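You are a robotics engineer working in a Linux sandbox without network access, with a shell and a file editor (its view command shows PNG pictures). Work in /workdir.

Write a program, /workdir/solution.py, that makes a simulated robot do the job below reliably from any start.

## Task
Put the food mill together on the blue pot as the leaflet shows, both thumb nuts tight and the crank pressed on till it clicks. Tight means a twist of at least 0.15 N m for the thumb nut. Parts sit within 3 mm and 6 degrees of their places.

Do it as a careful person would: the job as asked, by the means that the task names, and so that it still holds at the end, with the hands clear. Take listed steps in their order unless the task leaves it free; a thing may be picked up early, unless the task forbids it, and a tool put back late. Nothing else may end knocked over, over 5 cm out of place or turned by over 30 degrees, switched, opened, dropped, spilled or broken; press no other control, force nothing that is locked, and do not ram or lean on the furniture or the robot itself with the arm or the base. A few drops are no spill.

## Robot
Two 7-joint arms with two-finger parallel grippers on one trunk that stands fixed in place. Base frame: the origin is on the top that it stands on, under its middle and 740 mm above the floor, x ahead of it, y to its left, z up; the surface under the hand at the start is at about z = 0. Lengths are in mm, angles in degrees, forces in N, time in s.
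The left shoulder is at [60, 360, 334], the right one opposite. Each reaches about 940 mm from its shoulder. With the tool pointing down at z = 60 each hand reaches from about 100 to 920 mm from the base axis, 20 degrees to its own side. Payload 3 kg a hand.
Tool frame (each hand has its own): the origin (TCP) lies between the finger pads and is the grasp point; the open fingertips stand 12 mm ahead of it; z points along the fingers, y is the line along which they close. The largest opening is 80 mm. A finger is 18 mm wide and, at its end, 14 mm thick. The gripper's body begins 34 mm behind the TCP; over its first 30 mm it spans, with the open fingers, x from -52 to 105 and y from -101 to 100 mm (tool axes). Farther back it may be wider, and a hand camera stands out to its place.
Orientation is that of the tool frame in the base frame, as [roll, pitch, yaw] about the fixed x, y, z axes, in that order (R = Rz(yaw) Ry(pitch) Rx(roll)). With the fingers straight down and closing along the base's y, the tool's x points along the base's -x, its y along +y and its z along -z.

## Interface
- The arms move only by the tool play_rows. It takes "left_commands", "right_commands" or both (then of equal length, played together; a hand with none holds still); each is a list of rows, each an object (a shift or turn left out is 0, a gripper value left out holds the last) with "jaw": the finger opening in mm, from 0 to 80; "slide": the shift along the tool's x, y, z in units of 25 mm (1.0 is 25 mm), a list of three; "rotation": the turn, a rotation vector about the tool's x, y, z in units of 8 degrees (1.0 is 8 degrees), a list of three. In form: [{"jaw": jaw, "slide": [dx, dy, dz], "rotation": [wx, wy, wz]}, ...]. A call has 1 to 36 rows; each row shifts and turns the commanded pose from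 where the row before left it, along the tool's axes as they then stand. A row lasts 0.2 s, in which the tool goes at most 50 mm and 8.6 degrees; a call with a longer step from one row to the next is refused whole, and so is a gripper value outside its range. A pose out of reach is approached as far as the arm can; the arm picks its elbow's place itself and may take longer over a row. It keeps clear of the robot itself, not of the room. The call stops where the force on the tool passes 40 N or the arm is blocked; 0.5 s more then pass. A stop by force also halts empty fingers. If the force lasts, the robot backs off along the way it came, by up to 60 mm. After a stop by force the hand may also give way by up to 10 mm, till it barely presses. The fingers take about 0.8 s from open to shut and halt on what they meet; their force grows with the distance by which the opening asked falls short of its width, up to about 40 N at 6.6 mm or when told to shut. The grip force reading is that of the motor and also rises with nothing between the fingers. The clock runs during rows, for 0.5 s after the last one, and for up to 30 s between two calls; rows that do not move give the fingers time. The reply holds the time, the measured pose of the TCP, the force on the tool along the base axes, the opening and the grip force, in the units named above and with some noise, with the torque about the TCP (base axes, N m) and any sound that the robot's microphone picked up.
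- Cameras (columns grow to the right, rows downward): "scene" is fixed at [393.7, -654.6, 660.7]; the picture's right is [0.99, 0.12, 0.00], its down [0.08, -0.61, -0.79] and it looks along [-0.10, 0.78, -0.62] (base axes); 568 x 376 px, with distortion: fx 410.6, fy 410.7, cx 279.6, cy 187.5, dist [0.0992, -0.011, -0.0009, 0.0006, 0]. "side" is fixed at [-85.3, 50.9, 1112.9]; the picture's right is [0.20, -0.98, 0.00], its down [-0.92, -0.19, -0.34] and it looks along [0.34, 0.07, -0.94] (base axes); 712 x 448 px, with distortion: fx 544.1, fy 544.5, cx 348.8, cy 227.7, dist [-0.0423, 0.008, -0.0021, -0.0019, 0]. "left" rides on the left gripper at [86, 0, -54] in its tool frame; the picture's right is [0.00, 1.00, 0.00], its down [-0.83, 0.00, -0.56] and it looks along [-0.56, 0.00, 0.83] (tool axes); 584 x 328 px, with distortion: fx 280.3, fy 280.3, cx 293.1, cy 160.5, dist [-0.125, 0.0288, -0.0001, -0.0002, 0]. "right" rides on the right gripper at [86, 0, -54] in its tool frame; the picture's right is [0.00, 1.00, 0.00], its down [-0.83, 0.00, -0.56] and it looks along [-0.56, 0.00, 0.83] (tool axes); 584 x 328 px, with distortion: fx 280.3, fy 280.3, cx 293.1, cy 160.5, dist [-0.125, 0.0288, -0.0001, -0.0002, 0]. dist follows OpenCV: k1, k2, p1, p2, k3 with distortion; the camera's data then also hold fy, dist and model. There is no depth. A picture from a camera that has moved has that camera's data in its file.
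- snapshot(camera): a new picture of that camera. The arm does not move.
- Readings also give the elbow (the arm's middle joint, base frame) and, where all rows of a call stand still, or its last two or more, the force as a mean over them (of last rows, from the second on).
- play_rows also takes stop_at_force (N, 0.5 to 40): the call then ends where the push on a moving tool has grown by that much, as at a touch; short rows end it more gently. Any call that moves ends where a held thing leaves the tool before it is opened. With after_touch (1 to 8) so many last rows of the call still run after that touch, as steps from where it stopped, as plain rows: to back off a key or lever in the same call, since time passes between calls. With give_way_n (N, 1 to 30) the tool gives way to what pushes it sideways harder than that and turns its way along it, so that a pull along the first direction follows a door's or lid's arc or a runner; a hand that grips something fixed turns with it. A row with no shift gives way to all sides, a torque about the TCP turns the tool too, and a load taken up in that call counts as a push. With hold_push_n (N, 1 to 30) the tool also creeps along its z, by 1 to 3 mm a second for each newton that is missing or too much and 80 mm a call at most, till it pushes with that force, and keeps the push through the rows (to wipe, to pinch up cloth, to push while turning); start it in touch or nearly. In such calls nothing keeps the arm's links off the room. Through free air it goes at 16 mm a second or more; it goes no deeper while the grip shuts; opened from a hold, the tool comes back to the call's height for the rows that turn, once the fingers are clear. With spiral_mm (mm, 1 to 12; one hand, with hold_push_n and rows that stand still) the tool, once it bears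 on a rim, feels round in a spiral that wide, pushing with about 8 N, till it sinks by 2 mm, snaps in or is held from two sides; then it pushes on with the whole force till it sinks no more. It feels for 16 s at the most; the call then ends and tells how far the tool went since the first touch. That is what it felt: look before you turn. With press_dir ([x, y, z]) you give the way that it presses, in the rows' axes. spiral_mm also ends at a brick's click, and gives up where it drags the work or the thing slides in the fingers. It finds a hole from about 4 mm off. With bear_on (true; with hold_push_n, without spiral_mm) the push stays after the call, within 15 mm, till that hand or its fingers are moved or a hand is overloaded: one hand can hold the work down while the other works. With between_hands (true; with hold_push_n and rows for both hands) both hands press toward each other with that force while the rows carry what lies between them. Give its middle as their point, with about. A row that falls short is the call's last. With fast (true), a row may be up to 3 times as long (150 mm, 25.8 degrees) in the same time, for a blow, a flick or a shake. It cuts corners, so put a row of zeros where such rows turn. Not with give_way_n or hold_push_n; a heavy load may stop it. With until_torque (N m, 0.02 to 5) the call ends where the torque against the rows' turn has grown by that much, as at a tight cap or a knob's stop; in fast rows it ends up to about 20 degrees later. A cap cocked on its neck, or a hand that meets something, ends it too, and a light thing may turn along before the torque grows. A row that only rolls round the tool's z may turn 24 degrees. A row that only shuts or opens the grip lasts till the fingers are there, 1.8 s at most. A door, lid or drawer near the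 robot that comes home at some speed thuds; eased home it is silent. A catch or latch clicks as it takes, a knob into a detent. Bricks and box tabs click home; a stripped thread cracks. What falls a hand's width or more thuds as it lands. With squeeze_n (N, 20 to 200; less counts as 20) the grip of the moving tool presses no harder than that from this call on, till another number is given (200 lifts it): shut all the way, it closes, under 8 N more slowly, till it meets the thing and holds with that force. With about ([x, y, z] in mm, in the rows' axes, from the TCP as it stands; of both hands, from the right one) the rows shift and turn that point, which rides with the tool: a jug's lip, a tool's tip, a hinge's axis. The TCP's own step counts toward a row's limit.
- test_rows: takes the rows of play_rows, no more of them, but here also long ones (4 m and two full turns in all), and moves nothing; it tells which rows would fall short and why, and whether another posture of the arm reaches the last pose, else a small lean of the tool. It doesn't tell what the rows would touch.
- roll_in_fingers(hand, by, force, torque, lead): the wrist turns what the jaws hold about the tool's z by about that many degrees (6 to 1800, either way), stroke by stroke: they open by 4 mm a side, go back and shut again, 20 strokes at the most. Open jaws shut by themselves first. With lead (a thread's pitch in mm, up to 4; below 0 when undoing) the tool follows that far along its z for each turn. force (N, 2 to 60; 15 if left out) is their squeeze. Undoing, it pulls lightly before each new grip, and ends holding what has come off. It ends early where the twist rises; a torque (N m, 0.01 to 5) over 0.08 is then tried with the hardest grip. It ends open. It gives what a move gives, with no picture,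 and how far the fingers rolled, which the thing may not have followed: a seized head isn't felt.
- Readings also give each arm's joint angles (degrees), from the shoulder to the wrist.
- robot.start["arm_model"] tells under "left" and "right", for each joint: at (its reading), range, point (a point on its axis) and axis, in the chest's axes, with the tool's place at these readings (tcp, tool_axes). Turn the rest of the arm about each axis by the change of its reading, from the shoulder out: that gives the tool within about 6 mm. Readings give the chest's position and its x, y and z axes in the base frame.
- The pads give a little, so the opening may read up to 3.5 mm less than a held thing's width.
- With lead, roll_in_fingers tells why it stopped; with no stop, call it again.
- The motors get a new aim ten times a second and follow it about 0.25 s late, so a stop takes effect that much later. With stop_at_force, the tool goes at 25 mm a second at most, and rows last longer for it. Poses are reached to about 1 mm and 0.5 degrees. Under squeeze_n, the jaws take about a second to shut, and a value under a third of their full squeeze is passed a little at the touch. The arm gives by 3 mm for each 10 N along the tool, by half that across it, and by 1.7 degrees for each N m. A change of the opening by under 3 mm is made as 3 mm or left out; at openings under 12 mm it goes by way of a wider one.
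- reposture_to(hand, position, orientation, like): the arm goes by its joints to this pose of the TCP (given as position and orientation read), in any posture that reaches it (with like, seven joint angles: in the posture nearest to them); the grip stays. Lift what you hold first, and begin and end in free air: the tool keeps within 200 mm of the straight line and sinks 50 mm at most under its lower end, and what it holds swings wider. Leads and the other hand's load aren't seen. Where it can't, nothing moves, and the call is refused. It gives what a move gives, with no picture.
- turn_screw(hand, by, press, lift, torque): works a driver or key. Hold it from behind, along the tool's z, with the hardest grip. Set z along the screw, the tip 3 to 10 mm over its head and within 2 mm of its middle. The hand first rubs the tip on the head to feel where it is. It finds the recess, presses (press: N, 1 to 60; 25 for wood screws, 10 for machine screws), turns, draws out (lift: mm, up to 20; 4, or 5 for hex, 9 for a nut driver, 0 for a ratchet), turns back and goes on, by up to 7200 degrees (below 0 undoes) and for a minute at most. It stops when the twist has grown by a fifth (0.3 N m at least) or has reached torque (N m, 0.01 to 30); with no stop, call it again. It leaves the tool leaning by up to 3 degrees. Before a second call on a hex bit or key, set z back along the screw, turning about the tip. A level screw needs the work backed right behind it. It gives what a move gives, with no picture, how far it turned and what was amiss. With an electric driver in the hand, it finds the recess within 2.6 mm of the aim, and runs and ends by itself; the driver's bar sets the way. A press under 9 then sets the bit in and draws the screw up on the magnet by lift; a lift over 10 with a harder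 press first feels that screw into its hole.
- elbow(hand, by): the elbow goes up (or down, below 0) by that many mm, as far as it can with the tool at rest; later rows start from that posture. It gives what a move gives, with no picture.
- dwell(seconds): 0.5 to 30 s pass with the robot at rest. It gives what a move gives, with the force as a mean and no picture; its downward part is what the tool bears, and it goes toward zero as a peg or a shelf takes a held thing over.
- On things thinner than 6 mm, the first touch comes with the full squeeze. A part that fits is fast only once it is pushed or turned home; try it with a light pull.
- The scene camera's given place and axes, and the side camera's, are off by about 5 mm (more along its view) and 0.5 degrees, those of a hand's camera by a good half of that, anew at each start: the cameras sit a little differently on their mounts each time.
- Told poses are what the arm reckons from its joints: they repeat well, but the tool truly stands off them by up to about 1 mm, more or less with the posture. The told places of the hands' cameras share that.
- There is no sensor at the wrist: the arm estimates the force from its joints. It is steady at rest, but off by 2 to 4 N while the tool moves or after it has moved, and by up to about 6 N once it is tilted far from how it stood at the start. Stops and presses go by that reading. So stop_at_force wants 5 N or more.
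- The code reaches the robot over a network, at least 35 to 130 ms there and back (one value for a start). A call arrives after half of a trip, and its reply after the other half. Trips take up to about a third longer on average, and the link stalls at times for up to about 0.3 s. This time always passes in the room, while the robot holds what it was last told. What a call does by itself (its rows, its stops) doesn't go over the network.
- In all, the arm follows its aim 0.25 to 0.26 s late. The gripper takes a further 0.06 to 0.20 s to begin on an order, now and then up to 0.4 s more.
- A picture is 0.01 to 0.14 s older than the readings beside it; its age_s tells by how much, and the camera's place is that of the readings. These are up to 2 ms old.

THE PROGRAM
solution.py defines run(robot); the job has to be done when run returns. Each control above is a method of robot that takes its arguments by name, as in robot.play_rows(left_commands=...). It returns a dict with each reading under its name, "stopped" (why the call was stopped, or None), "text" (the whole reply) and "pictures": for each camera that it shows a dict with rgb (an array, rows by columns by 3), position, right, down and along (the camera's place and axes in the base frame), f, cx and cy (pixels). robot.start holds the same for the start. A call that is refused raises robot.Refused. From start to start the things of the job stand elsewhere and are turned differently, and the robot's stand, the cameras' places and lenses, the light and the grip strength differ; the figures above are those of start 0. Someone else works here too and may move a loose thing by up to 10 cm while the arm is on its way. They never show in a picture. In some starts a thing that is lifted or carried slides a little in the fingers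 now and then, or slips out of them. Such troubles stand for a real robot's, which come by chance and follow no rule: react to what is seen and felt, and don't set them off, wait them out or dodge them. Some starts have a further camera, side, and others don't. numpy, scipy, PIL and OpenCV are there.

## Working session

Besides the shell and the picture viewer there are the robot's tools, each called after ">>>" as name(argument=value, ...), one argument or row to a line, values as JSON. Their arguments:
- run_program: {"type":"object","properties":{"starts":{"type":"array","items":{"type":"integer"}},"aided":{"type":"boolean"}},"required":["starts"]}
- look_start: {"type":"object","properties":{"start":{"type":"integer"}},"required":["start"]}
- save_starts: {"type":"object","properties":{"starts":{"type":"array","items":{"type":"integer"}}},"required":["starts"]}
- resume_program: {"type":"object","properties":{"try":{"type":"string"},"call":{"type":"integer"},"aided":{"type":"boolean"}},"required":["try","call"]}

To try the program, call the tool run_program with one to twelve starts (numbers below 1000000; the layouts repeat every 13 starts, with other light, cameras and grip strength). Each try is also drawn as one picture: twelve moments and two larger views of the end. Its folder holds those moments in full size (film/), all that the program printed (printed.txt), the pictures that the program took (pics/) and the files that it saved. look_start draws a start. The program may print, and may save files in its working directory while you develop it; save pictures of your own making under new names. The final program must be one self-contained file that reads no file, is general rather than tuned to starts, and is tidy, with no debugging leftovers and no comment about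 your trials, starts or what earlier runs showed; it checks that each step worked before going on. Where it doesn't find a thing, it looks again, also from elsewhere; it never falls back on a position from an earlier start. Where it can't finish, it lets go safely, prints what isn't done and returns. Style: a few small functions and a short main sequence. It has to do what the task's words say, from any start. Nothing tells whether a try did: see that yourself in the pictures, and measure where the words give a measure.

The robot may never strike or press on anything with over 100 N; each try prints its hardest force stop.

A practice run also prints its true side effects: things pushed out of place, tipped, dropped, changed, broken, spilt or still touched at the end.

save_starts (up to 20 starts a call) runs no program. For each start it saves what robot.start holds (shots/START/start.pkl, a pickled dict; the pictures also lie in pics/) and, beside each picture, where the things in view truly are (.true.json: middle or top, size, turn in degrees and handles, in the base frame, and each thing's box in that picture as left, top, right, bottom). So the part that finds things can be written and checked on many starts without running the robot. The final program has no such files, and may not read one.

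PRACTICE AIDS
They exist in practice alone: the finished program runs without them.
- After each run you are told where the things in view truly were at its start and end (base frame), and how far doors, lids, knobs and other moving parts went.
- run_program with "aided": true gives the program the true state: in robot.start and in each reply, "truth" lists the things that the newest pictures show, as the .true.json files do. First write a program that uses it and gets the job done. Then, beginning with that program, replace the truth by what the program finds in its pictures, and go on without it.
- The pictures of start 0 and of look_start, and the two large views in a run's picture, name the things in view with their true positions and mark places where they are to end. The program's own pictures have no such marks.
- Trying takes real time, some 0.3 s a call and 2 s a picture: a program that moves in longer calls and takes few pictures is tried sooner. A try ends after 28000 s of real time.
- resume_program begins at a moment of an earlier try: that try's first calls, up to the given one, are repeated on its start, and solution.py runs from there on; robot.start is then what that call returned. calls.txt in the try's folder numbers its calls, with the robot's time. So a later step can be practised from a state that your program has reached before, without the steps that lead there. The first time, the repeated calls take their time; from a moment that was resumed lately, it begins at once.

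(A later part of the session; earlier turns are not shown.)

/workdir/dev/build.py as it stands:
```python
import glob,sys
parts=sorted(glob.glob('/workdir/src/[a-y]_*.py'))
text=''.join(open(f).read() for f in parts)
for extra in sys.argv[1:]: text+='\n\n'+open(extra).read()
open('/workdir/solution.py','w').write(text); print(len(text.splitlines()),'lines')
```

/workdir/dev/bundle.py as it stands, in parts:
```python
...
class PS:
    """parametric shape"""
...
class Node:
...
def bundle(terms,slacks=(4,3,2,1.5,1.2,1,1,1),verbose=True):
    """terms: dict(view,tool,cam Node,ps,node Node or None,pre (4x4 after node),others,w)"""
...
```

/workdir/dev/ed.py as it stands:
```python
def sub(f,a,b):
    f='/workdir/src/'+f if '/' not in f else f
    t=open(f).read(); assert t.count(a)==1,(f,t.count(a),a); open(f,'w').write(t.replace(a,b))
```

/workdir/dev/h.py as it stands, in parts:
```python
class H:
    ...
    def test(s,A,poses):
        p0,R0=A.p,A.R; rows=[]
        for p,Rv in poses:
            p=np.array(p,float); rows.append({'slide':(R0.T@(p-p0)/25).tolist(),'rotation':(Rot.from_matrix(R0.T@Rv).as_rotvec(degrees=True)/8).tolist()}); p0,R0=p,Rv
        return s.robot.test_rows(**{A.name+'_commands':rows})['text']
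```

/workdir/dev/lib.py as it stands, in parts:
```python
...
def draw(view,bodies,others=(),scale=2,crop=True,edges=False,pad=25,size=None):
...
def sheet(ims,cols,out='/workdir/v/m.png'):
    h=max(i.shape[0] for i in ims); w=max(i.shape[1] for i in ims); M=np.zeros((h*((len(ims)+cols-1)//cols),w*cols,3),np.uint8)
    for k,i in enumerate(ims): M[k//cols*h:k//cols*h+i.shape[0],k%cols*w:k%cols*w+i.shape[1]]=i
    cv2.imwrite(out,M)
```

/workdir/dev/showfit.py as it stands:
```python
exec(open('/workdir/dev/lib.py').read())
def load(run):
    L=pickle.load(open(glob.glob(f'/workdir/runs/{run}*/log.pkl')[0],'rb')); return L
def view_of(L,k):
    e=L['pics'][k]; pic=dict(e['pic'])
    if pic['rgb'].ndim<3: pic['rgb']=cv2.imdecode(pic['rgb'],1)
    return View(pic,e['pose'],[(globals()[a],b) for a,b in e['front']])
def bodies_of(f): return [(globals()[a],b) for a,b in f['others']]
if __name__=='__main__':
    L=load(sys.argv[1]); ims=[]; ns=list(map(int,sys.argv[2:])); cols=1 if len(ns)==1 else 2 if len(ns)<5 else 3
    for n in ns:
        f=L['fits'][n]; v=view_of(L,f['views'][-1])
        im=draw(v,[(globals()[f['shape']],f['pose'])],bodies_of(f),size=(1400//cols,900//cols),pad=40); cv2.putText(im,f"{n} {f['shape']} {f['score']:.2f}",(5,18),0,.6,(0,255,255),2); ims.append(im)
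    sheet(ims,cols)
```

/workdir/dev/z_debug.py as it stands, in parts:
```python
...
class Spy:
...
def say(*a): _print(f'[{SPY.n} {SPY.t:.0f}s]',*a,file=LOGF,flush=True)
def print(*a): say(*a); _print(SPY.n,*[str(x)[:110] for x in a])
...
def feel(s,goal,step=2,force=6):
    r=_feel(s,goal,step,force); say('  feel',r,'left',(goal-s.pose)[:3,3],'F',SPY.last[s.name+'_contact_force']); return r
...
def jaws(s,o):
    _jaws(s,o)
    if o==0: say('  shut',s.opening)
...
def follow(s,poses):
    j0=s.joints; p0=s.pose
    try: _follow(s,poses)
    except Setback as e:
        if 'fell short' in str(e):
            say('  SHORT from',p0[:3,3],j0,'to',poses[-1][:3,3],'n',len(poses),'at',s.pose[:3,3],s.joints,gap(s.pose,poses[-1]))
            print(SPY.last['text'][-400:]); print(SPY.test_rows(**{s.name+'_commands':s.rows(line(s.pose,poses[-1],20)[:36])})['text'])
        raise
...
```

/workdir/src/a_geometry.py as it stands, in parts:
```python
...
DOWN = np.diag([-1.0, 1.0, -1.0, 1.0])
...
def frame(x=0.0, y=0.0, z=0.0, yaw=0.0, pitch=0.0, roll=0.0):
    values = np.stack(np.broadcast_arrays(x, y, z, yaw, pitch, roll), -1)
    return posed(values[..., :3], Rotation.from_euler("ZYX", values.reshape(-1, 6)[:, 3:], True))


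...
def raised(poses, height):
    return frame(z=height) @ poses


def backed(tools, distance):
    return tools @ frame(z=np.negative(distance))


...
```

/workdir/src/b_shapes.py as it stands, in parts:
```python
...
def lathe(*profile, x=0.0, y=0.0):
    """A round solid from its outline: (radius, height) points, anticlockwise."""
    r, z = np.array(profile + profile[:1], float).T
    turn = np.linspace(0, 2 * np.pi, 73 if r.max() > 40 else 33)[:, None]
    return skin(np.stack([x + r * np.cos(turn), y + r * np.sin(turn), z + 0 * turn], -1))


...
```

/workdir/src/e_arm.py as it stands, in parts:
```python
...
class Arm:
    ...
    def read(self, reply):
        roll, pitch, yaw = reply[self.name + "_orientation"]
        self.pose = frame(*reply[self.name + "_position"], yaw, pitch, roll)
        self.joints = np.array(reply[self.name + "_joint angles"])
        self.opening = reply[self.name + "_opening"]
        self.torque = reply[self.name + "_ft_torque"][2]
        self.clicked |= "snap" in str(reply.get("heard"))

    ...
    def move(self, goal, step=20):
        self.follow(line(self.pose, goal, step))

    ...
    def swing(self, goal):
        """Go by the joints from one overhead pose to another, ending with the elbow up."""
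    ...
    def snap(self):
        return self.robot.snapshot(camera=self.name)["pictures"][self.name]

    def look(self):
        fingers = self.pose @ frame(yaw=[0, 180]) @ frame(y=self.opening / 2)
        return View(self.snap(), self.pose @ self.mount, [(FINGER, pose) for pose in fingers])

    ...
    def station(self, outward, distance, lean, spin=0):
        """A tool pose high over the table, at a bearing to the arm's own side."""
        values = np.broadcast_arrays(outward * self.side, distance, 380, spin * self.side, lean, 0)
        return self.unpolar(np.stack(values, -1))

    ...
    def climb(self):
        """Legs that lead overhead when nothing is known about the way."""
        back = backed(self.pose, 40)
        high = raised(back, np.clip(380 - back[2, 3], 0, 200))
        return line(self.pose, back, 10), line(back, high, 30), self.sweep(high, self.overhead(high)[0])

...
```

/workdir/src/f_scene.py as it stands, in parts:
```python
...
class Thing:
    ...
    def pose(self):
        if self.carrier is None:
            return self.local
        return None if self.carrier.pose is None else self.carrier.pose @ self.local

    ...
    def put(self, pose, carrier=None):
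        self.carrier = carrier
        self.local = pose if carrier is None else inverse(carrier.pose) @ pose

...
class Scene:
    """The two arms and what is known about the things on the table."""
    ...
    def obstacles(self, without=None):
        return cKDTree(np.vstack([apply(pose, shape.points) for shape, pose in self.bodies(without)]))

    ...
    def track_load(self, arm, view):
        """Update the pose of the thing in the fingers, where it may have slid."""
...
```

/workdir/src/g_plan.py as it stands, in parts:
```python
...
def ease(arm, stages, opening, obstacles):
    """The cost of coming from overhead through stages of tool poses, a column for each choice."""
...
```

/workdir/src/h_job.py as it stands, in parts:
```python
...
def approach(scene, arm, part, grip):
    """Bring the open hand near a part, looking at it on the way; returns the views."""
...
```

View /workdir/v/m.png

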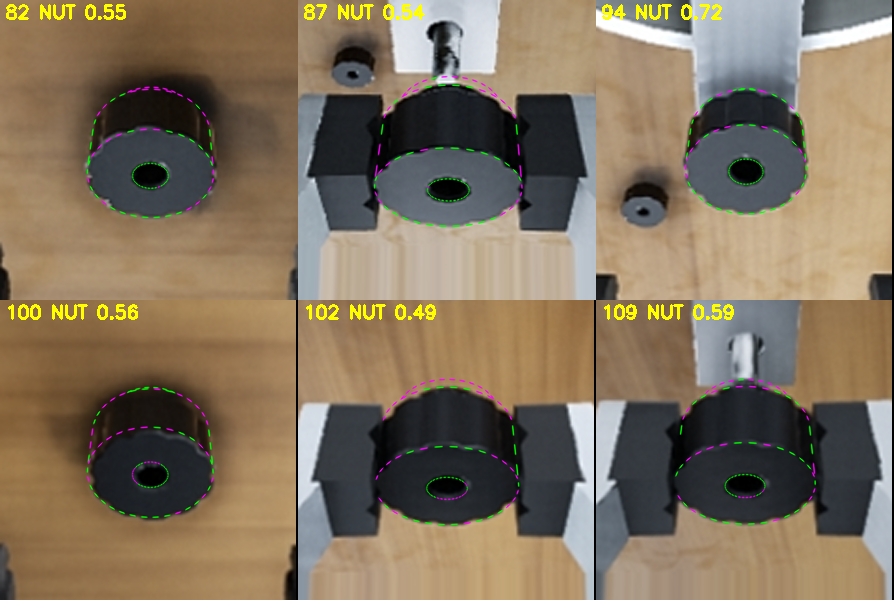

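```bash
cd /workdir && cat dev/bundle.py; grep -h "NUT" runs/030_start6/log.txt runs/030_start0/log.txt | grep -v search | cut -c1-120 | sed 's/  */ /g' | head -60
```

```text
exec(open('/workdir/dev/lib.py').read())
class PS:
    """parametric shape"""
    def __init__(s,name,fn,p,free=None,sig=3.):
        s.name,s.fn,s.p=name,fn,dict(p); s.free=list(p) if free is None else free; s.p0=dict(p); s.sig=sig; s.make()
    def make(s):
        sol=s.fn(**s.p); sh=Shape.__new__(Shape); faces=np.concatenate(sol)
        n=unit(np.cross(faces[:,2]-faces[:,0],faces[:,3]-faces[:,1])); real=np.linalg.norm(n,axis=1)>.5
        sh.faces,sh.normals=faces[real],n[real]; sh.trace_edges(); s.shape=sh
        st,en=sh.faces.reshape(-1,3),np.roll(sh.faces,-1,1).reshape(-1,3)
        twin=cKDTree(np.c_[st,en]).query(np.c_[en,st])[1]; c=np.ceil(np.linalg.norm(en-st,axis=1)/4-1e-6).astype(int); c[twin<=np.arange(len(twin))]=0
        edge=np.repeat(np.arange(len(c)),c); fr=((np.arange(len(edge))-(np.cumsum(c)-c)[edge]+.5)/c[edge])[:,None]
        D=[]
        for k in s.free:
            f=np.concatenate(s.fn(**dict(s.p,**{k:s.p[k]+.01})))[real]
            D.append((f.reshape(-1,3)[edge]*(1-fr)+np.roll(f,-1,1).reshape(-1,3)[edge]*fr-sh.middles)/.01)
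        s.D=np.stack(D,-1) if D else np.zeros((len(edge),3,0)); s.tree=cKDTree(np.c_[sh.middles,sh.pieces])
class Node:
    def __init__(s,pose,sig,pivot=None): s.p0=pose; s.sig=np.array(sig,float); s.x=np.zeros(6)
    @property
    def pose(s): return s.p0@twist(s.x)
def bundle(terms,slacks=(4,3,2,1.5,1.2,1,1,1),verbose=True):
    """terms: dict(view,tool,cam Node,ps,node Node or None,pre (4x4 after node),others,w)"""
    nodes={}; n=0
    for t in terms:
        for o,k in ((t['cam'],6),(t['node'],6),(t['ps'],len(t['ps'].free))):
            if id(o) not in nodes: nodes[id(o)]=(o,n,k); n+=k
    for slack in slacks:
        A=np.zeros((n,n)); b=np.zeros(n); stat={}
        for o,i,k in nodes.values():
            if isinstance(o,Node): w=1/o.sig**2; x=o.x
            else: w=np.full(k,1/o.sig**2); x=np.array([o.p[q]-o.p0[q] for q in o.free])
            A[range(i,i+k),range(i,i+k)]+=w; b[i:i+k]-=w*x
        for t in terms:
            v=t['view']; v.pose=t['tool']@t['cam'].pose; ps=t['ps']; npose=t['node'].pose; pose=npose@t.get('pre',np.eye(4))
            m,p,w=v.outline(ps.shape,pose,t.get('others',[]))
            if len(m)==0: continue
            idx=ps.tree.query(np.c_[m,p])[1]; px,al=v.trace(pose,m,p); miss,near=v.edges.query(edge_keys(px,al)); ac=unit(al[:,::-1]*(1,-1))
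            e=((v.edges.data[near,:2]-px)*ac).sum(1); Xc=apply(inverse(v.pose)@pose,m)
            gc=np.c_[FOCAL*ac,((LENS[:2,2]-px)*ac).sum(1)]/Xc[:,2:]; gw=gc@v.pose[:3,:3].T; gn=gw@npose[:3,:3]; Xn=apply(t.get('pre',np.eye(4)),m)
            J=np.c_[-gc,-np.radians(np.cross(Xc,gc)),gn,np.radians(np.cross(Xn,gn)),np.einsum('ij,ijk->ik',gw@pose[:3,:3],ps.D[idx])]
            cols=np.concatenate([np.arange(nodes[id(o)][1],nodes[id(o)][1]+nodes[id(o)][2]) for o in (t['cam'],t['node'],ps)])
            k=np.exp(-.5*(miss/slack)**2); tr=w*k*t.get('w',1.)
            A[np.ix_(cols,cols)]+=J.T*tr@J; b[cols]+=J.T*tr@e
            s=stat.setdefault(ps.name,np.zeros(4)); s+=w.sum(),(w*np.exp(-.5*(miss/1.5)**2)).sum(),(w*k*e*e).sum(),(w*k).sum()
        dx=np.linalg.solve(A,b)
        for o,i,k in nodes.values():
            if isinstance(o,Node): o.x=o.x+dx[i:i+k]
            elif k:
                for q,dq in zip(o.free,dx[i:i+k]): o.p[q]+=dq
                o.make()
    sd=np.sqrt(np.diag(np.linalg.inv(A)))
    if verbose:
        for o,i,k in nodes.values():
            if isinstance(o,PS):
                s=stat[o.name]; print(o.name,f'score {s[1]/s[0]:.3f} rms {np.sqrt(s[2]/s[3]):.3f}',', '.join(f'{q}={o.p[q]:.2f}'+(f'(±{sd[i+j]:.1f})' if sd[i+j]>.1 else '') for j,q in enumerate(o.free)))
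def truth_pose(t):
    c=t['centre']; n=t['name']; y=t.get('yaw',0)
    if n=='mill paddle': return frame(c[0],c[1],0,y)@frame(yaw=-38)@frame(-3.97)@frame(yaw=38)
    if n=='mill crank': T=frame(c[0],c[1],c[2],y,-2,91)@frame(-30.35,0,-19.5); return T
    return frame(c[0],c[1],14 if n=='cross bar' else 0,y)
[182 344s] fit#81 NUT 0.71 d [ 0.8 0.8 -0.5] [ 0.1 -0. 0.3] at [348.7 111.6 -0.5] tilt 0.1
[185 347s] fit#82 NUT 0.00 d [0. 0. 0.] [0. 0. 0.] at [348.7 111.6 0. ] tilt 0.0
[232 437s] fit#83 NUT 0.72 d [0.5 0.1 0.1] [-0. -0. 0.2] at [707.4 308.2 0.1] tilt 0.0
[234 439s] fit#84 NUT 0.69 d [-0.4 1. -0.8] [ 0.1 -0.1 0.2] at [707. 309.2 -0.8] tilt 0.2
[234 439s] fit#85 NUT 0.69 d [ 0.1 -0.3 -0.6] [ 0.1 -0. 0.6] at [707.1 308.9 -0.6] tilt 0.1
[241 456s] fit#86 NUT* 0.57 d [-0.8 -0.4 -0.9] [-0.1 -0.4 0.1] at [433.8 -20.1 193.3] tilt 0.4
[241 456s] fit#87 NUT* 0.60 d [-3.2 -1.1 -2.4] [-0.5 1.4 0.2] at [431.4 -20.8 191.8] tilt 1.5
[243 458s] fit#89 NUT* 0.55 d [-0.6 0. -0.3] [ 0.1 0.8 -0.1] at [432.1 -14.7 162.2] tilt 0.9
[243 458s] fit#90 NUT* 0.56 d [-2.8 -0.6 -0.7] [-1.3 5.1 -1.1] at [429.9 -15.3 161.7] tilt 5.4
[249 463s] fit#92 NUT* 0.58 d [-0.4 0. -0.4] [ 0.3 -0.1 -0.2] at [432.6 -14.1 160.9] tilt 0.3
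[249 463s] fit#93 NUT* 0.57 d [-1.1 -0.2 -0.8] [ 0.1 0.5 -0.6] at [431.9 -14.3 160.5] tilt 0.6
[253 466s] fit#95 NUT* 0.56 d [-0.5 -0.3 -0.2] [-0.3 0.7 0.2] at [432. -14.7 160.7] tilt 1.0
[253 466s] fit#96 NUT* 0.57 d [-1.3 -0.6 -0.7] [-0.5 1.4 0.3] at [431.2 -15. 160.2] tilt 1.7
[259 472s] fit#98 NUT* 0.58 d [-0.2 0. -0.1] [ 0.1 0.2 -0.1] at [432.6 -14.2 161.3] tilt 0.2
[259 472s] fit#99 NUT* 0.58 d [-0.8 -0.1 -0.5] [ 0.1 0.5 -0.6] at [432.1 -14.4 161. ] tilt 0.5
[264 476s] fit#101 NUT* 0.62 d [-0. -0.2 0.1] [-0.5 1.2 0.3] at [430.6 -15.6 147.1] tilt 0.9
[264 476s] fit#102 NUT* 0.63 d [ 0.1 -0.1 0.2] [-0.4 1.2 0.7] at [430.8 -15.6 147.2] tilt 0.9
[267 480s] fit#105 NUT 0.67 d [-0.3 0.2 -0.5] [-0.7 0.1 0.3] at [432.7 -14.8 148.3] tilt 0.7
[370 707s] fit#109 NUT 0.61 d [ 0. -0. 0.2] [0. 0. 0.] at [330.9 58.2 0.2] tilt 0.0
[374 711s] fit#110 NUT 0.62 d [ 0.3 0.3 -0.1] [-0.1 0.1 0.1] at [331.1 58.5 -0.1] tilt 0.1
[374 711s] fit#111 NUT 0.64 d [-0.2 -0.1 0.2] [-0.1 0.1 0.3] at [330.9 58.4 0.2] tilt 0.1
[381 722s] fit#112 NUT* 0.62 d [ 0.4 -0.2 -0.3] [0.1 0.1 0.1] at [613.7 51.5 193.8] tilt 0.4
[381 722s] fit#113 NUT* 0.62 d [ 0.7 -0.3 -0.7] [ 0.1 -0.2 0.5] at [614. 51.4 193.5] tilt 0.2
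[383 724s] fit#115 NUT* 0.59 d [ 0.1 -0.1 -0.2] [0.1 0. 0.1] at [613.5 54.9 162. ] tilt 0.4
[383 724s] fit#116 NUT* 0.59 d [ 0.4 -0.2 -0.4] [ 0. -0.3 0.5] at [613.8 54.7 161.7] tilt 0.6
[389 729s] fit#118 NUT* 0.59 d [ 0.1 -0. -0. ] [0.1 0. 0.1] at [613.2 55.3 161.2] tilt 0.0
[389 729s] fit#119 NUT* 0.59 d [ 0.1 -0. -0.1] [ 0.1 -0.1 0.4] at [613.3 55.3 161.2] tilt 0.1
[394 733s] fit#121 NUT* 0.59 d [-0. 0. 0.] [-0.1 -0.3 0.1] at [612.9 55.3 161.1] tilt 0.2
[394 733s] fit#122 NUT* 0.59 d [-0. 0. 0.] [-0. -0.3 0.4] at [612.9 55.3 161.2] tilt 0.3
[400 738s] fit#124 NUT* 0.58 d [ 0.1 -0. -0.1] [0.1 0.1 0.1] at [613.5 53.8 160.2] tilt 0.2
[400 738s] fit#125 NUT* 0.57 d [ 0.4 -0.1 -0.3] [ 0.2 -0.1 0.5] at [613.7 53.7 160. ] tilt 0.3
[405 743s] fit#127 NUT* 0.55 d [-0.1 0.1 0.1] [0.2 0.2 0.1] at [613.3 54.3 148.6] tilt 0.3
[405 743s] fit#128 NUT* 0.55 d [-0.2 0.1 0.2] [0.2 0.3 0.2] at [613.2 54.3 148.6] tilt 0.3
[408 746s] fit#131 NUT 0.64 d [ 0.1 -0.6 0. ] [-0.1 0. -0. ] at [613.1 54.3 148.3] tilt 0.1
[283 519s] fit#95 NUT 0.70 d [-0.7 -0.2 -0.3] [-0. 0. 0.1] at [356.1 22.5 -0.3] tilt 0.0
[287 523s] fit#96 NUT 0.69 d [-0.5 0.7 -1.1] [-0. -0. 0.2] at [355.6 23.1 -1.1] tilt 0.0
[287 523s] fit#97 NUT 0.71 d [ 0.3 -0.4 -0.6] [-0.1 -0.1 0.2] at [355.9 22.7 -0.6] tilt 0.1
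```

```bash
cd /workdir && export OMP_NUM_THREADS=1 OPENBLAS_NUM_THREADS=1 && cat > dev/t14.py <<'EOF'
exec(open('/workdir/dev/showfit.py').read().split("if __name__")[0]); exec(open('/workdir/dev/bundle.py').read())
ps=PS('nut',lambda R,Rt,H,zk,rc,rh:[lathe((rh,0),(rc,0),(rc,zk),(R,zk),(Rt,H),(rh,H))],dict(R=12.7,Rt=12.6,H=16,zk=6,rc=7,rh=3.6))
terms=[]
for run,groups in {'030_start5':[[81,82],[84],[99,100],[102],[94],[127]],'030_start6':[[83,84],[86],[109,110],[112],[105],[131],[81]],'030_start0':[[95,96]]}.items():
    L=load(run)
    for g in groups:
        f=L['fits'][g[-1]]; cam=Node(np.eye(4),[.2,.2,.3,.03,.03,.03])
        if f['pivot'] is not None: node=Node(f['prior'],[.5,.5,.5,.2,.2,.2])
        else: p=f['pose']; node=Node(frame(*p[:2,3],0 if p[2,3]<50 else 149),[3,3,.4 if p[2,3]<50 else 1,.2,.2,.2])
        for n in g:
            f=L['fits'][n]; v=view_of(L,f['views'][-1]); terms.append(dict(view=v,tool=v.pose,cam=Node(np.eye(4),[.3,.3,.3,.03,.03,.03]),ps=ps,node=node,others=bodies_of(f),n=n))
bundle(terms,slacks=(3,2,2,1.5,1.2,1,1,1,1,1))
for t in terms: print(t['n'],t['node'].x[:3],end='; ')
sheet([draw(t['view'],[(ps.shape,t['node'].pose)],t['others'],size=(450,450),pad=12) for t in [terms[i] for i in (1,2,6,10,13,15)]],3)
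EOF
python dev/t14.py
```

```text
nut score 0.708 rms 0.500 R=12.65, Rt=12.68, H=16.00(±0.3), zk=4.88(±0.3), rc=7.59(±0.3), rh=3.64
81 [1.03 0.01 0.16]; 82 [1.03 0.01 0.16]; 84 [-0.05 -0.    0.  ]; 99 [ 2.9   0.3  -0.24]; 100 [ 2.9   0.3  -0.24]; 102 [ 0.84 -0.16 -0.55]; 94 [-0.09 -1.28  0.39]; 127 [ 0.12  0.65 -0.98]; 83 [-0.19 -1.11  0.19]; 84 [-0.19 -1.11  0.19]; 86 [-0.16 -0.34 -0.11]; 109 [-0.33 -0.11  0.3 ]; 110 [-0.33 -0.11  0.3 ]; 112 [-0.17  0.02  0.2 ]; 105 [ 0.59  0.25 -0.04]; 131 [-0.45  0.24 -0.03]; 81 [-0.41  0.23 -0.03]; 95 [ 0.72 -0.84 -0.06]; 96 [ 0.72 -0.84 -0.06]; 
```

View /workdir/v/m.png

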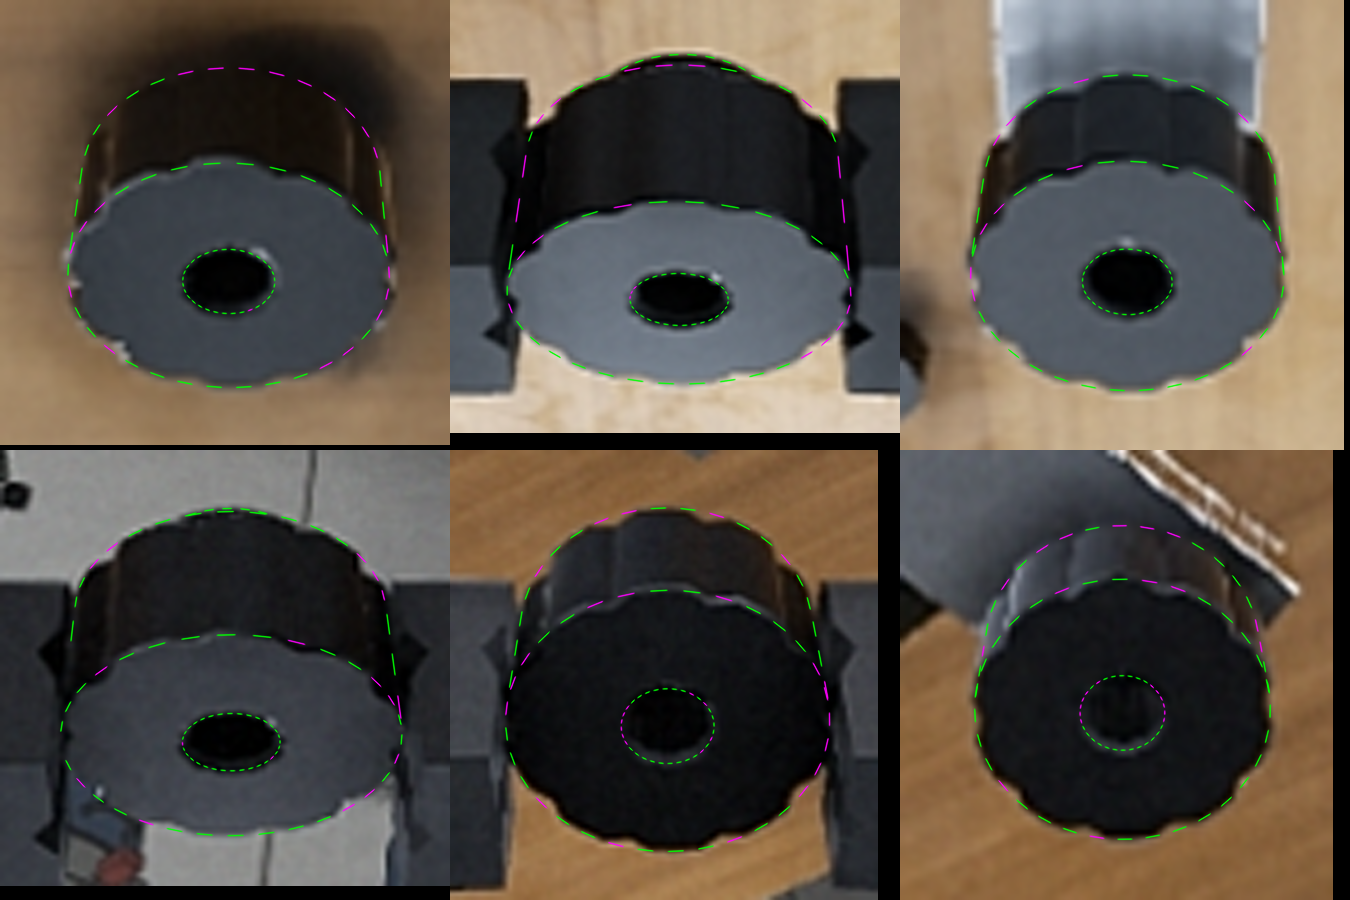

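```bash
cd /workdir && f(){ cut -c1-150 $1 | sed 's/  */ /g'; }; f runs/030_start6/log.txt | grep -A14 "STEP tighten" | grep -v "feel False" | head -60; grep "tight?" runs/030_start6/log.txt | tr '\n' ';'; echo; echo ---- 9;  f runs/030_start9/log.txt | grep -v "search [LDCNS]\|search BAR\|search PAD"
```

```text
[267 480s] STEP tighten thumb nut
[275 496s] fit#106 BOWL 0.82 d [ 0.6 -0.1 0.7] [-0. -0.5 -0.3] at [526.2 18.1 60.7] tilt 0.5
[277 501s] shut 24.8
[281 505s] tight? 0.17 0.13 3 False
[284 512s] tight? 0.16 0.05 1 False
[291 530s] shut 25.1
[302 557s] shut 24.2
[312 582s] fit#107 BOWL 0.88 d [-0.9 0.1 0.3] [ 0.3 -0.5 -0.5] at [525.3 18.2 60.3] tilt 0.6
[314 584s] shut 24.2
[326 611s] shut 24.2
--
[408 746s] STEP tighten thumb nut
[416 761s] fit#132 BOWL 0.81 d [-0. 0.3 -0.2] [-0.5 0.4 -0.9] at [521.5 19. 59.8] tilt 0.6
[418 766s] shut 26.0
[422 769s] tight? 0.27 0.22 3 False
[424 773s] tight? 0.18 0.15 1 False
[427 778s] tight? 0.31 0.12 2 False
[432 789s] tight? 0.19 0.08 1 False
[436 798s] shut 25.8
[438 800s] tight? 0.19 0.01 1 False
[442 808s] tight? 0.17 0.14 1 False
[446 818s] tight? 0.22 -0.05 1 False
[450 828s] shut 25.5
[281 505s]   tight? 0.17 0.13 3 False;[284 512s]   tight? 0.16 0.05 1 False;[344 649s]   tight? 0.19 0.18 3 False;[360 682s]   tight? 0.23 0.3 3 True;[422 769s]   tight? 0.27 0.22 3 False;[424 773s]   tight? 0.18 0.15 1 False;[427 778s]   tight? 0.31 0.12 2 False;[432 789s]   tight? 0.19 0.08 1 False;[438 800s]   tight? 0.19 0.01 1 False;[442 808s]   tight? 0.17 0.14 1 False;[446 818s]   tight? 0.22 -0.05 1 False;[457 841s]   tight? 0.18 0.11 1 False;[469 864s]   tight? 0.35 0.21 3 True;
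---- 9
[0 0s] STEP make_room
[31 41s] fit#0 OPEN_JAWS* 0.74 d [ 1.6 0.4 -0.9] [-0.2 0.1 -0.1] at [ 1.6 0.4 -0.9] tilt 0.2
[49 63s] fit#1 OPEN_JAWS* 0.70 d [2.5 2.8 2.3] [ 0.1 0.1 -0.1] at [2.5 2.8 2.3] tilt 0.1
[49 63s] search POT [504.4 -18.3 1.3] yaw 3 tilt 0
[49 63s] search BOWL [ 440.1 -408.5 1.3] yaw 36 tilt 0
[49 63s] STEP mount bowl
[49 63s] plan bowl seat 2.3 left (r753 z68 s11 l0) -> (r516 z127 s-55 l0)
[54 103s] fit#2 BOWL 0.66 d [ 0.6 -1.2 0.7] [-0.1 0.1 -0.2] at [ 440.7 -409.7 0.7] tilt 0.1
[56 105s] fit#3 BOWL 0.51 d [0.2 0.5 0. ] [ 0.1 -0. 0. ] at [ 440.9 -409.1 0. ] tilt 0.1
[56 105s] fit#4 BOWL 0.60 d [ 0.1 -0.9 0.2] [-0.3 -0.1 -0. ] at [ 441. -410. 0.2] tilt 0.3
[57 108s] feel False left [ 0.3 -0.2 -0.2] F [1.1, -1.8, 1.5]
[58 109s] shut 22.0
[59 111s] stop: play_rows stopped in row 5 (left hand): the held thing left the tool; the commanded pose is now the 
[59 111s] Setback: the bowl slipped out of the fingers
[102 167s] search POT [504.5 -18. 0.5] yaw 3 tilt 0
[102 167s] search BOWL [ 433. -402.3 1.5] yaw 39 tilt 0
[102 167s] plan bowl seat 2.6 left (r746 z68 s15 l0) -> (r517 z126 s-55 l0)
[107 206s] fit#5 BOWL 0.68 d [ 1.2 -1.9 0.4] [-0.2 -0. -0.2] at [ 434.2 -404.2 0.4] tilt 0.2
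[111 210s] fit#6 BOWL 0.53 d [-0.1 0.2 -0.1] [-0. -0. 0.] at [ 434.1 -404. -0.1] tilt 0.0
[111 210s] fit#7 BOWL 0.63 d [ 0.2 -0.4 0.2] [-0.3 -0.1 -0. ] at [ 434.4 -404.4 0.2] tilt 0.3
[112 214s] feel False left [-0.2 -0.4 1.1] F [0.0, -1.3, 2.1]
[113 215s] shut 22.0
[116 221s] fit#8 BOWL* 0.20 d [-4.4 1.1 -2.5] [ 1.4 -0.2 -2.4] at [499. -16.5 190.4] tilt 1.5
[116 221s] fit#9 BOWL* 0.25 d [-3.6 -1.3 0.9] [ 3.3 0.4 -1.9] at [499.8 -18.8 193.8] tilt 3.4
[116 221s] Setback: the bowl has shifted in the fingers
[116 221s] plan bowl shift 14.0 left (r516 z258 s-55 l0) -> (r786 z65 s16 l0)
[118 226s] fit#10 BOWL* 0.30 d [ 0.7 -1.4 3.4] [-1.8 -1.9 -0.3] at [ 523.6 -399.9 57.7] tilt 3.0
[118 226s] fit#11 BOWL* 0.30 d [-7. 7.4 -0.6] [3.4 3.6 0.6] at [ 515.9 -391.1 53.7] tilt 4.6
[119 227s] stop: play_rows stopped in row 4 (left hand): the force on the tool passed its limit at 40 N (the readings
[119 227s] Setback: the left arm was stopped: stopped in row 4 (left hand): the force on the tool passed its limit at 40 N (the readings are from afte
[119 227s] plan bowl shift 13.8 left (r789 z103 s17 l1) -> (r759 z66 s20 l3)
[121 229s] fit#12 BOWL* 0.22 d [2.6 1.2 2.9] [-1.1 -0.4 1.7] at [ 464.7 -397.7 54. ] tilt 1.3
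[121 229s] fit#13 BOWL* 0.41 d [ 7. 3.2 17. ] [-2. -1.5 3.9] at [ 469.1 -395.7 68.1] tilt 2.6
[122 230s] stop: play_rows stopped in row 5 (left hand): the force on the tool passed its limit at 40 N (the readings
[122 230s] Setback: the left arm was stopped: stopped in row 5 (left hand): the force on the tool passed its limit at 40 N (the readings are from afte
[122 230s] END real 245 cpu 85
[122 230s] QUIT (debug limit)
```

```bash
cd /workdir && f(){ cut -c1-260 $1 | sed 's/  */ /g'; }; f runs/030_start0/log.txt | grep "plan\|SHORT\|would\|Setback\|STEP\|feel True"
```

```text
[0 0s] STEP make_room
[49 60s] STEP mount bowl
[49 60s] plan bowl seat 5.8 left (r414 z67 s-22 l23) -> (r321 z127 s37 l22)
[66 121s] feel True left [-0.5 0.2 -2.3] F [0.1, -0.4, 2.2]
[70 124s] STEP mount sieve disc
[73 131s] plan sieve disc seat None
[73 131s] plan sieve disc shift 12.0 left (r495 z23 s59 l15) -> (r457 z23 s31 l15)
[93 173s] plan sieve disc seat 4.1 right (r387 z23 s75 l0) -> (r522 z86 s-44 l0)
[117 223s] STEP mount paddle
[120 231s] plan paddle seat 5.7 right (r326 z80 s-6 l22) -> (r523 z149 s46 l22)
[136 264s] SHORT from [183.4 147.6 278.9] [ 55.5 9.4 27.1 113.9 -18.7 76.1 -32. ] to [182.9 146.9 168.2] n 12 at [183.4 147.1 226.4] [ 58.9 13.1 23.2 117.1 -20.4 69.7 -29.7] (np.float64(58.21681657310682), np.float64(0.32147557215686096))
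right hand out of reach, approached as far as the arm can: row 6 (row 6: the arm would meet the other arm; short by 3.0 mm and 0.0 degrees)
[137 264s] right hand would fall short: row 1, 2, 3 (row 1: the arm would meet the other arm; short by 19.0 mm and 0.0 degrees; no clear posture reaches the last pose from here; it does with the tool turned by [7.0, -12.0, 6.0] degrees about the base axes)
[137 264s] Setback: the right arm fell short
[138 265s] plan paddle shift 14.9 right (r522 z226 s46 l22) -> (r760 z84 s111 l22)
[140 268s] SHORT from [182.7 147.2 336.6] [ 58. 6. 24.6 109.2 -16.4 83.3 -35. ] to [400.3 320.1 133.8] n 12 at [234. 200.2 281.5] [ 57.3 17.4 23.6 103.6 -26.1 75.2 -45.7] (np.float64(252.63786255186145), np.float64(38.46303308017034))
right hand out of reach, approached as far as the arm can: row 4 (row 4: the arm would meet the other arm; short by 21.0 mm and 3.0 degrees)
[141 268s] right hand would fall short: row 1, 2, 3 (row 1: the arm would meet the other arm; short by 19.0 mm and 3.0 degrees; another posture of the arm reaches the last pose)
[141 268s] Setback: the right arm fell short
[142 270s] plan paddle shift 14.5 right (r587 z282 s64 l22) -> (r761 z84 s156 l22)
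[191 335s] plan paddle seat 2.3 right (r759 z83 s-1 l0) -> (r522 z151 s66 l0)
[213 398s] feel True left [ 0. -0. -2.] F [-0.3, 0.0, 1.2]
[217 402s] STEP mount spacer
[220 409s] plan spacer seat 5.9 right (r538 z15 s123 l-0) -> (r523 z132 s156 l0)
[231 430s] feel True left [-0.4 -0.5 -8.5] F [-1.3, -0.9, 0.9]
[246 450s] STEP mount cross bar
[249 458s] plan cross bar seat 6.0 right (r609 z28 s57 l8) -> (r522 z148 s186 l7)
[275 498s] STEP mount thumb nut
[278 506s] plan thumb nut seat 2.8 right (r484 z18 s78 l-0) -> (r620 z168 s15 l0)
[292 534s] SHORT from [355. 22.2 173.2] [ 48.7 3.9 3.6 140.5 -0.5 35.6 -78. ] to [193.7 244.9 213.1] n 13 at [210.4 230.9 209.7] [ 69.1 18.6 7. 112.6 -3.1 48.9 -17.6] (np.float64(22.00225792894325), np.float64(3.052322584146792))
right hand out of reach, approached as far as the arm can: row 13 (row 13: the arm would meet the other arm; short by 22.0 mm and 3.0 degrees)
[293 534s] right hand would fall short: row 1, 2 (row 1: the arm would meet the other arm; short by 11.0 mm and 2.0 degrees; no clear posture reaches the last pose from here; it does with the tool turned by [10.0, 11.0, 0.0] degrees about the base axes)
[293 534s] Setback: the right arm fell short
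[294 535s] plan thumb nut shift 3.0 right (r610 z210 s20 l0) -> (r425 z18 s-54 l0)
[295 536s] SHORT from [210.4 230.9 209.7] [ 69.1 18.6 7. 112.6 -3.1 48.9 -17.6] to [210.4 230.9 259.7] n 2 at [210.4 230.7 241.3] [ 68.7 16. 7.5 111.4 -2.7 52.7 -17.9] (np.float64(18.40108692441834), np.float64(1.2892085693657927e-15))
right hand out of reach, approached as far as the arm can: row 2 (row 2: the arm would meet the other arm; short by 19.0 mm and 0.0 degrees)
[296 536s] right hand would fall short: row 1 (row 1: the arm would meet the other arm; short by 18.0 mm and 0.0 degrees; no clear posture reaches the last pose from here; it does with the tool turned by [10.0, 12.0, 0.0] degrees about the base axes)
[296 536s] Setback: the right arm fell short
```

View /workdir/runs/030_start9/film.png

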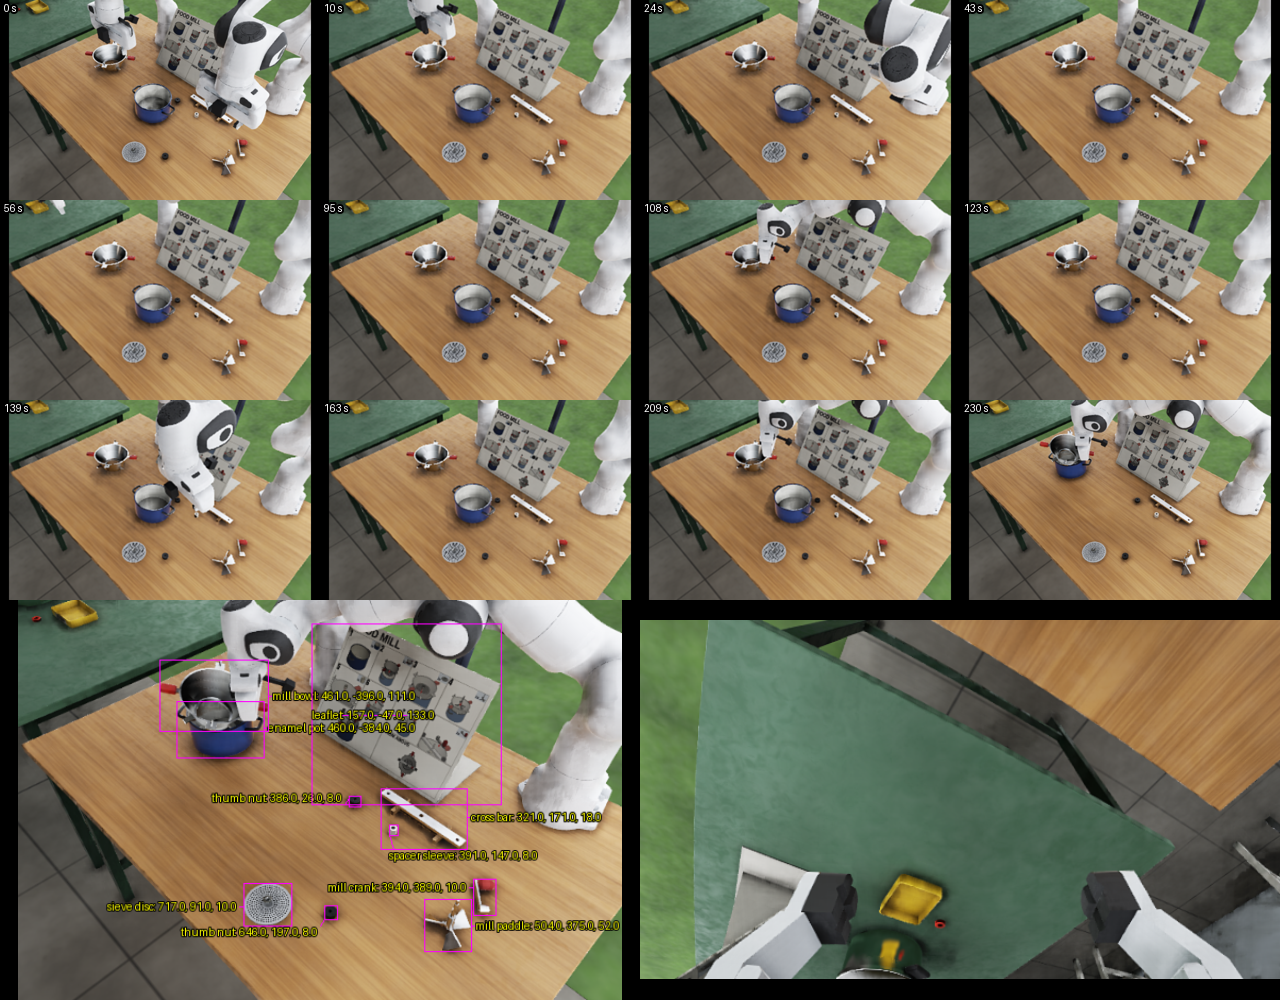

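```bash
cd /workdir && export OMP_NUM_THREADS=1 OPENBLAS_NUM_THREADS=1; python dev/showfit.py 030_start9 7 9 11 13
```

```text
(no output)
```

View /workdir/v/m.png

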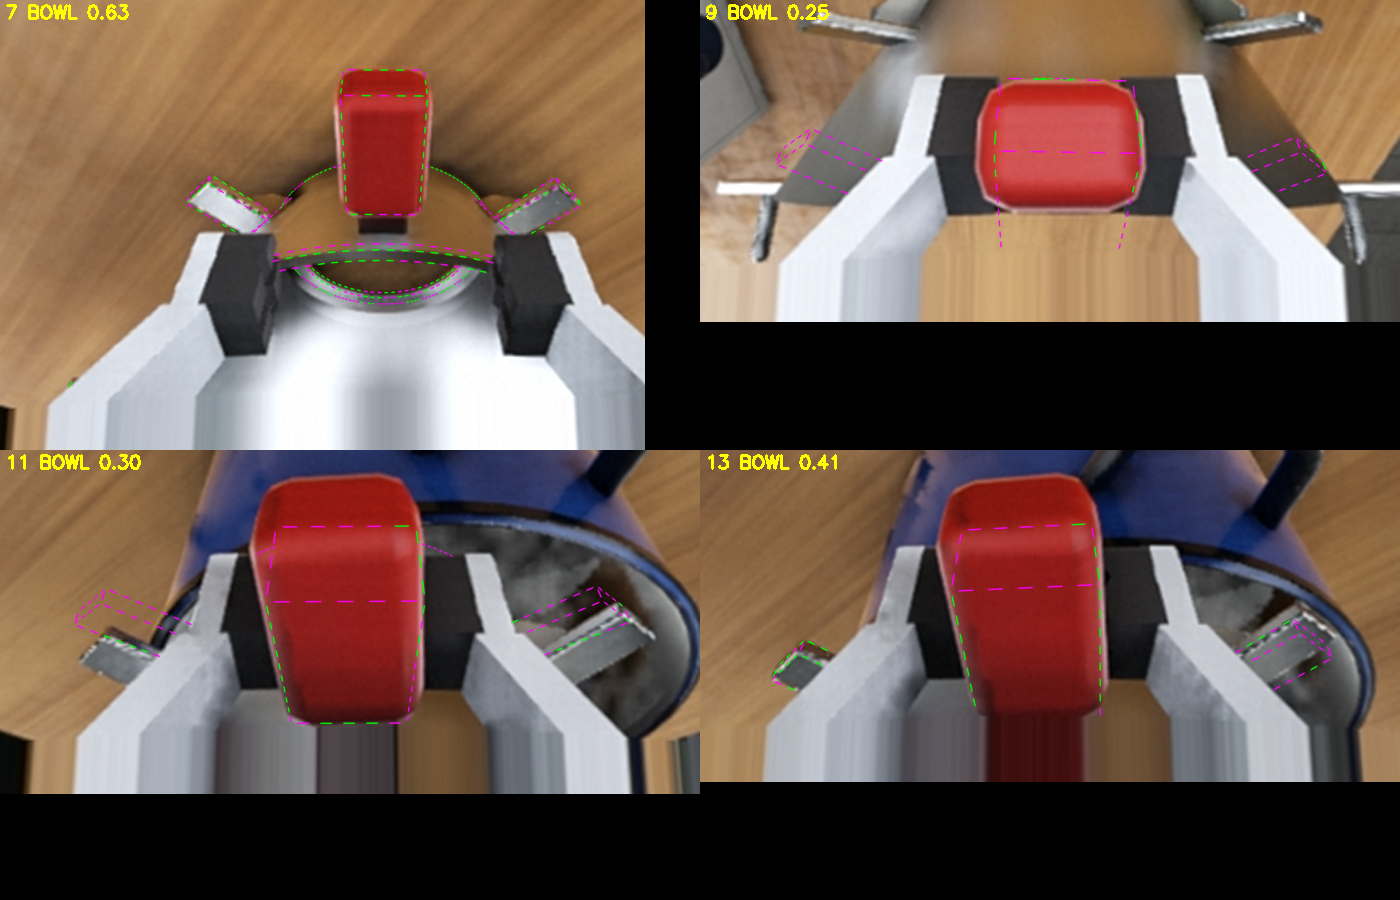

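```bash
cd /workdir && export OMP_NUM_THREADS=1 OPENBLAS_NUM_THREADS=1; python - <<'EOF'
import pickle
L=pickle.load(open('runs/030_start9/log.pkl','rb'))
for e in L['pics'][-5:]:
    print(e['call'],[(t['name'],t['centre'],t.get('tilt'),t.get('foot_top_z')) for t in e['truth'] if t['name'] in('mill bowl','enamel pot')])
EOF
```

```text
107 [('enamel pot', [505.0, -18.0, 45.0], 0, [0.0, 90.0]), ('mill bowl', [434.0, -403.0, 48.0], 0, [0.0, 95.0])]
111 [('enamel pot', [505.0, -18.0, 45.0], 0, [0.0, 90.0]), ('mill bowl', [434.0, -403.0, 48.0], 0, [0.0, 95.0])]
116 [('enamel pot', [505.0, -18.0, 45.0], 0, [0.0, 90.0]), ('mill bowl', [503.0, 9.0, 185.0], 33, [73.0, 298.0])]
118 [('enamel pot', [520.0, -366.0, 45.0], 0, [0.0, 90.0]), ('mill bowl', [521.0, -387.0, 120.0], 6, [59.0, 182.0])]
121 [('enamel pot', [469.0, -375.0, 45.0], 0, [0.0, 90.0]), ('mill bowl', [465.0, -387.0, 120.0], 6, [56.0, 183.0])]
```

```bash
cd /workdir
cat > dev/x1.py <<'EOF'
def run(robot):
    global SPY
    SPY=Spy(robot); sc=Scene(SPY); sc.surveys=1
    for arm in sc.arms:
        for leg in arm.climb(): arm.follow(leg)
        arm.swing(arm.home)
    tr={t['name']:t for t in robot.start['truth']}
    for arm in sc.arms: arm.swing(arm.station(0,450,0)); arm.snap(); tr.update({t['name']:t for t in SPY.truth}); arm.swing(arm.home)
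    P=lambda n:frame(*tr[n]['centre'][:2],0,tr[n]['yaw'])
    sc.leaflet.put(P('leaflet') if 'leaflet' in tr else frame(157,-47,0,90)); sc.pot.put(P('enamel pot')); sc.bowl.put(P('mill bowl')); bowl=sc.bowl
    grips=np.array([frame(yaw=a)@frame(0,80.7,65,roll=-26)@frame(yaw=s)@DOWN for a in (35,55,125,145,215,235,305,325) for s in (0,180)])
    best=None
    for arm in sc.arms:
        c=ease(arm,backed(bowl.pose@grips,[[90],[50],[20]]),30,sc.obstacles(bowl)); say(arm.name,c)
        if best is None or c.min()<best[0]: best=c.min(),arm,grips[c.argmin()]
    _,arm,grip=best; bowl.width=3
    def show(tag):
        arm.snap(); t=[x for x in SPY.truth if x['name']=='mill bowl']
        print(tag,arm.opening,(bowl.pose[:3,3]+(0,0,47.5)) if bowl.pose is not None else None,[(x['centre'],x['tilt'],x['yaw']) for x in t])
    for k in range(4):
        try:
            approach(sc,arm,bowl,grip); rest=bowl.pose; arm.feel(bowl.pose@grip,3); arm.jaws(0); bowl.put(bowl.pose,arm); p=arm.pose; show('shut')
            arm.move(raised(p,45),10); show('lift'); sc.track_load(arm,arm.look())
            for i in range(2):
                arm.move(raised(p,180),30); arm.move(frame(-60,60)@raised(p,150),35); arm.move(raised(p,45),30)
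            show('carried'); sc.track_load(arm,arm.look())
            arm.feel(p,3); arm.jaws(27); bowl.put(rest); arm.move(backed(arm.pose,60),10); show('down')
        except Setback as e: print(e); show('fail'); break
EOF
python dev/build.py dev/z_debug.py dev/x1.py
```

```text
1392 lines
```

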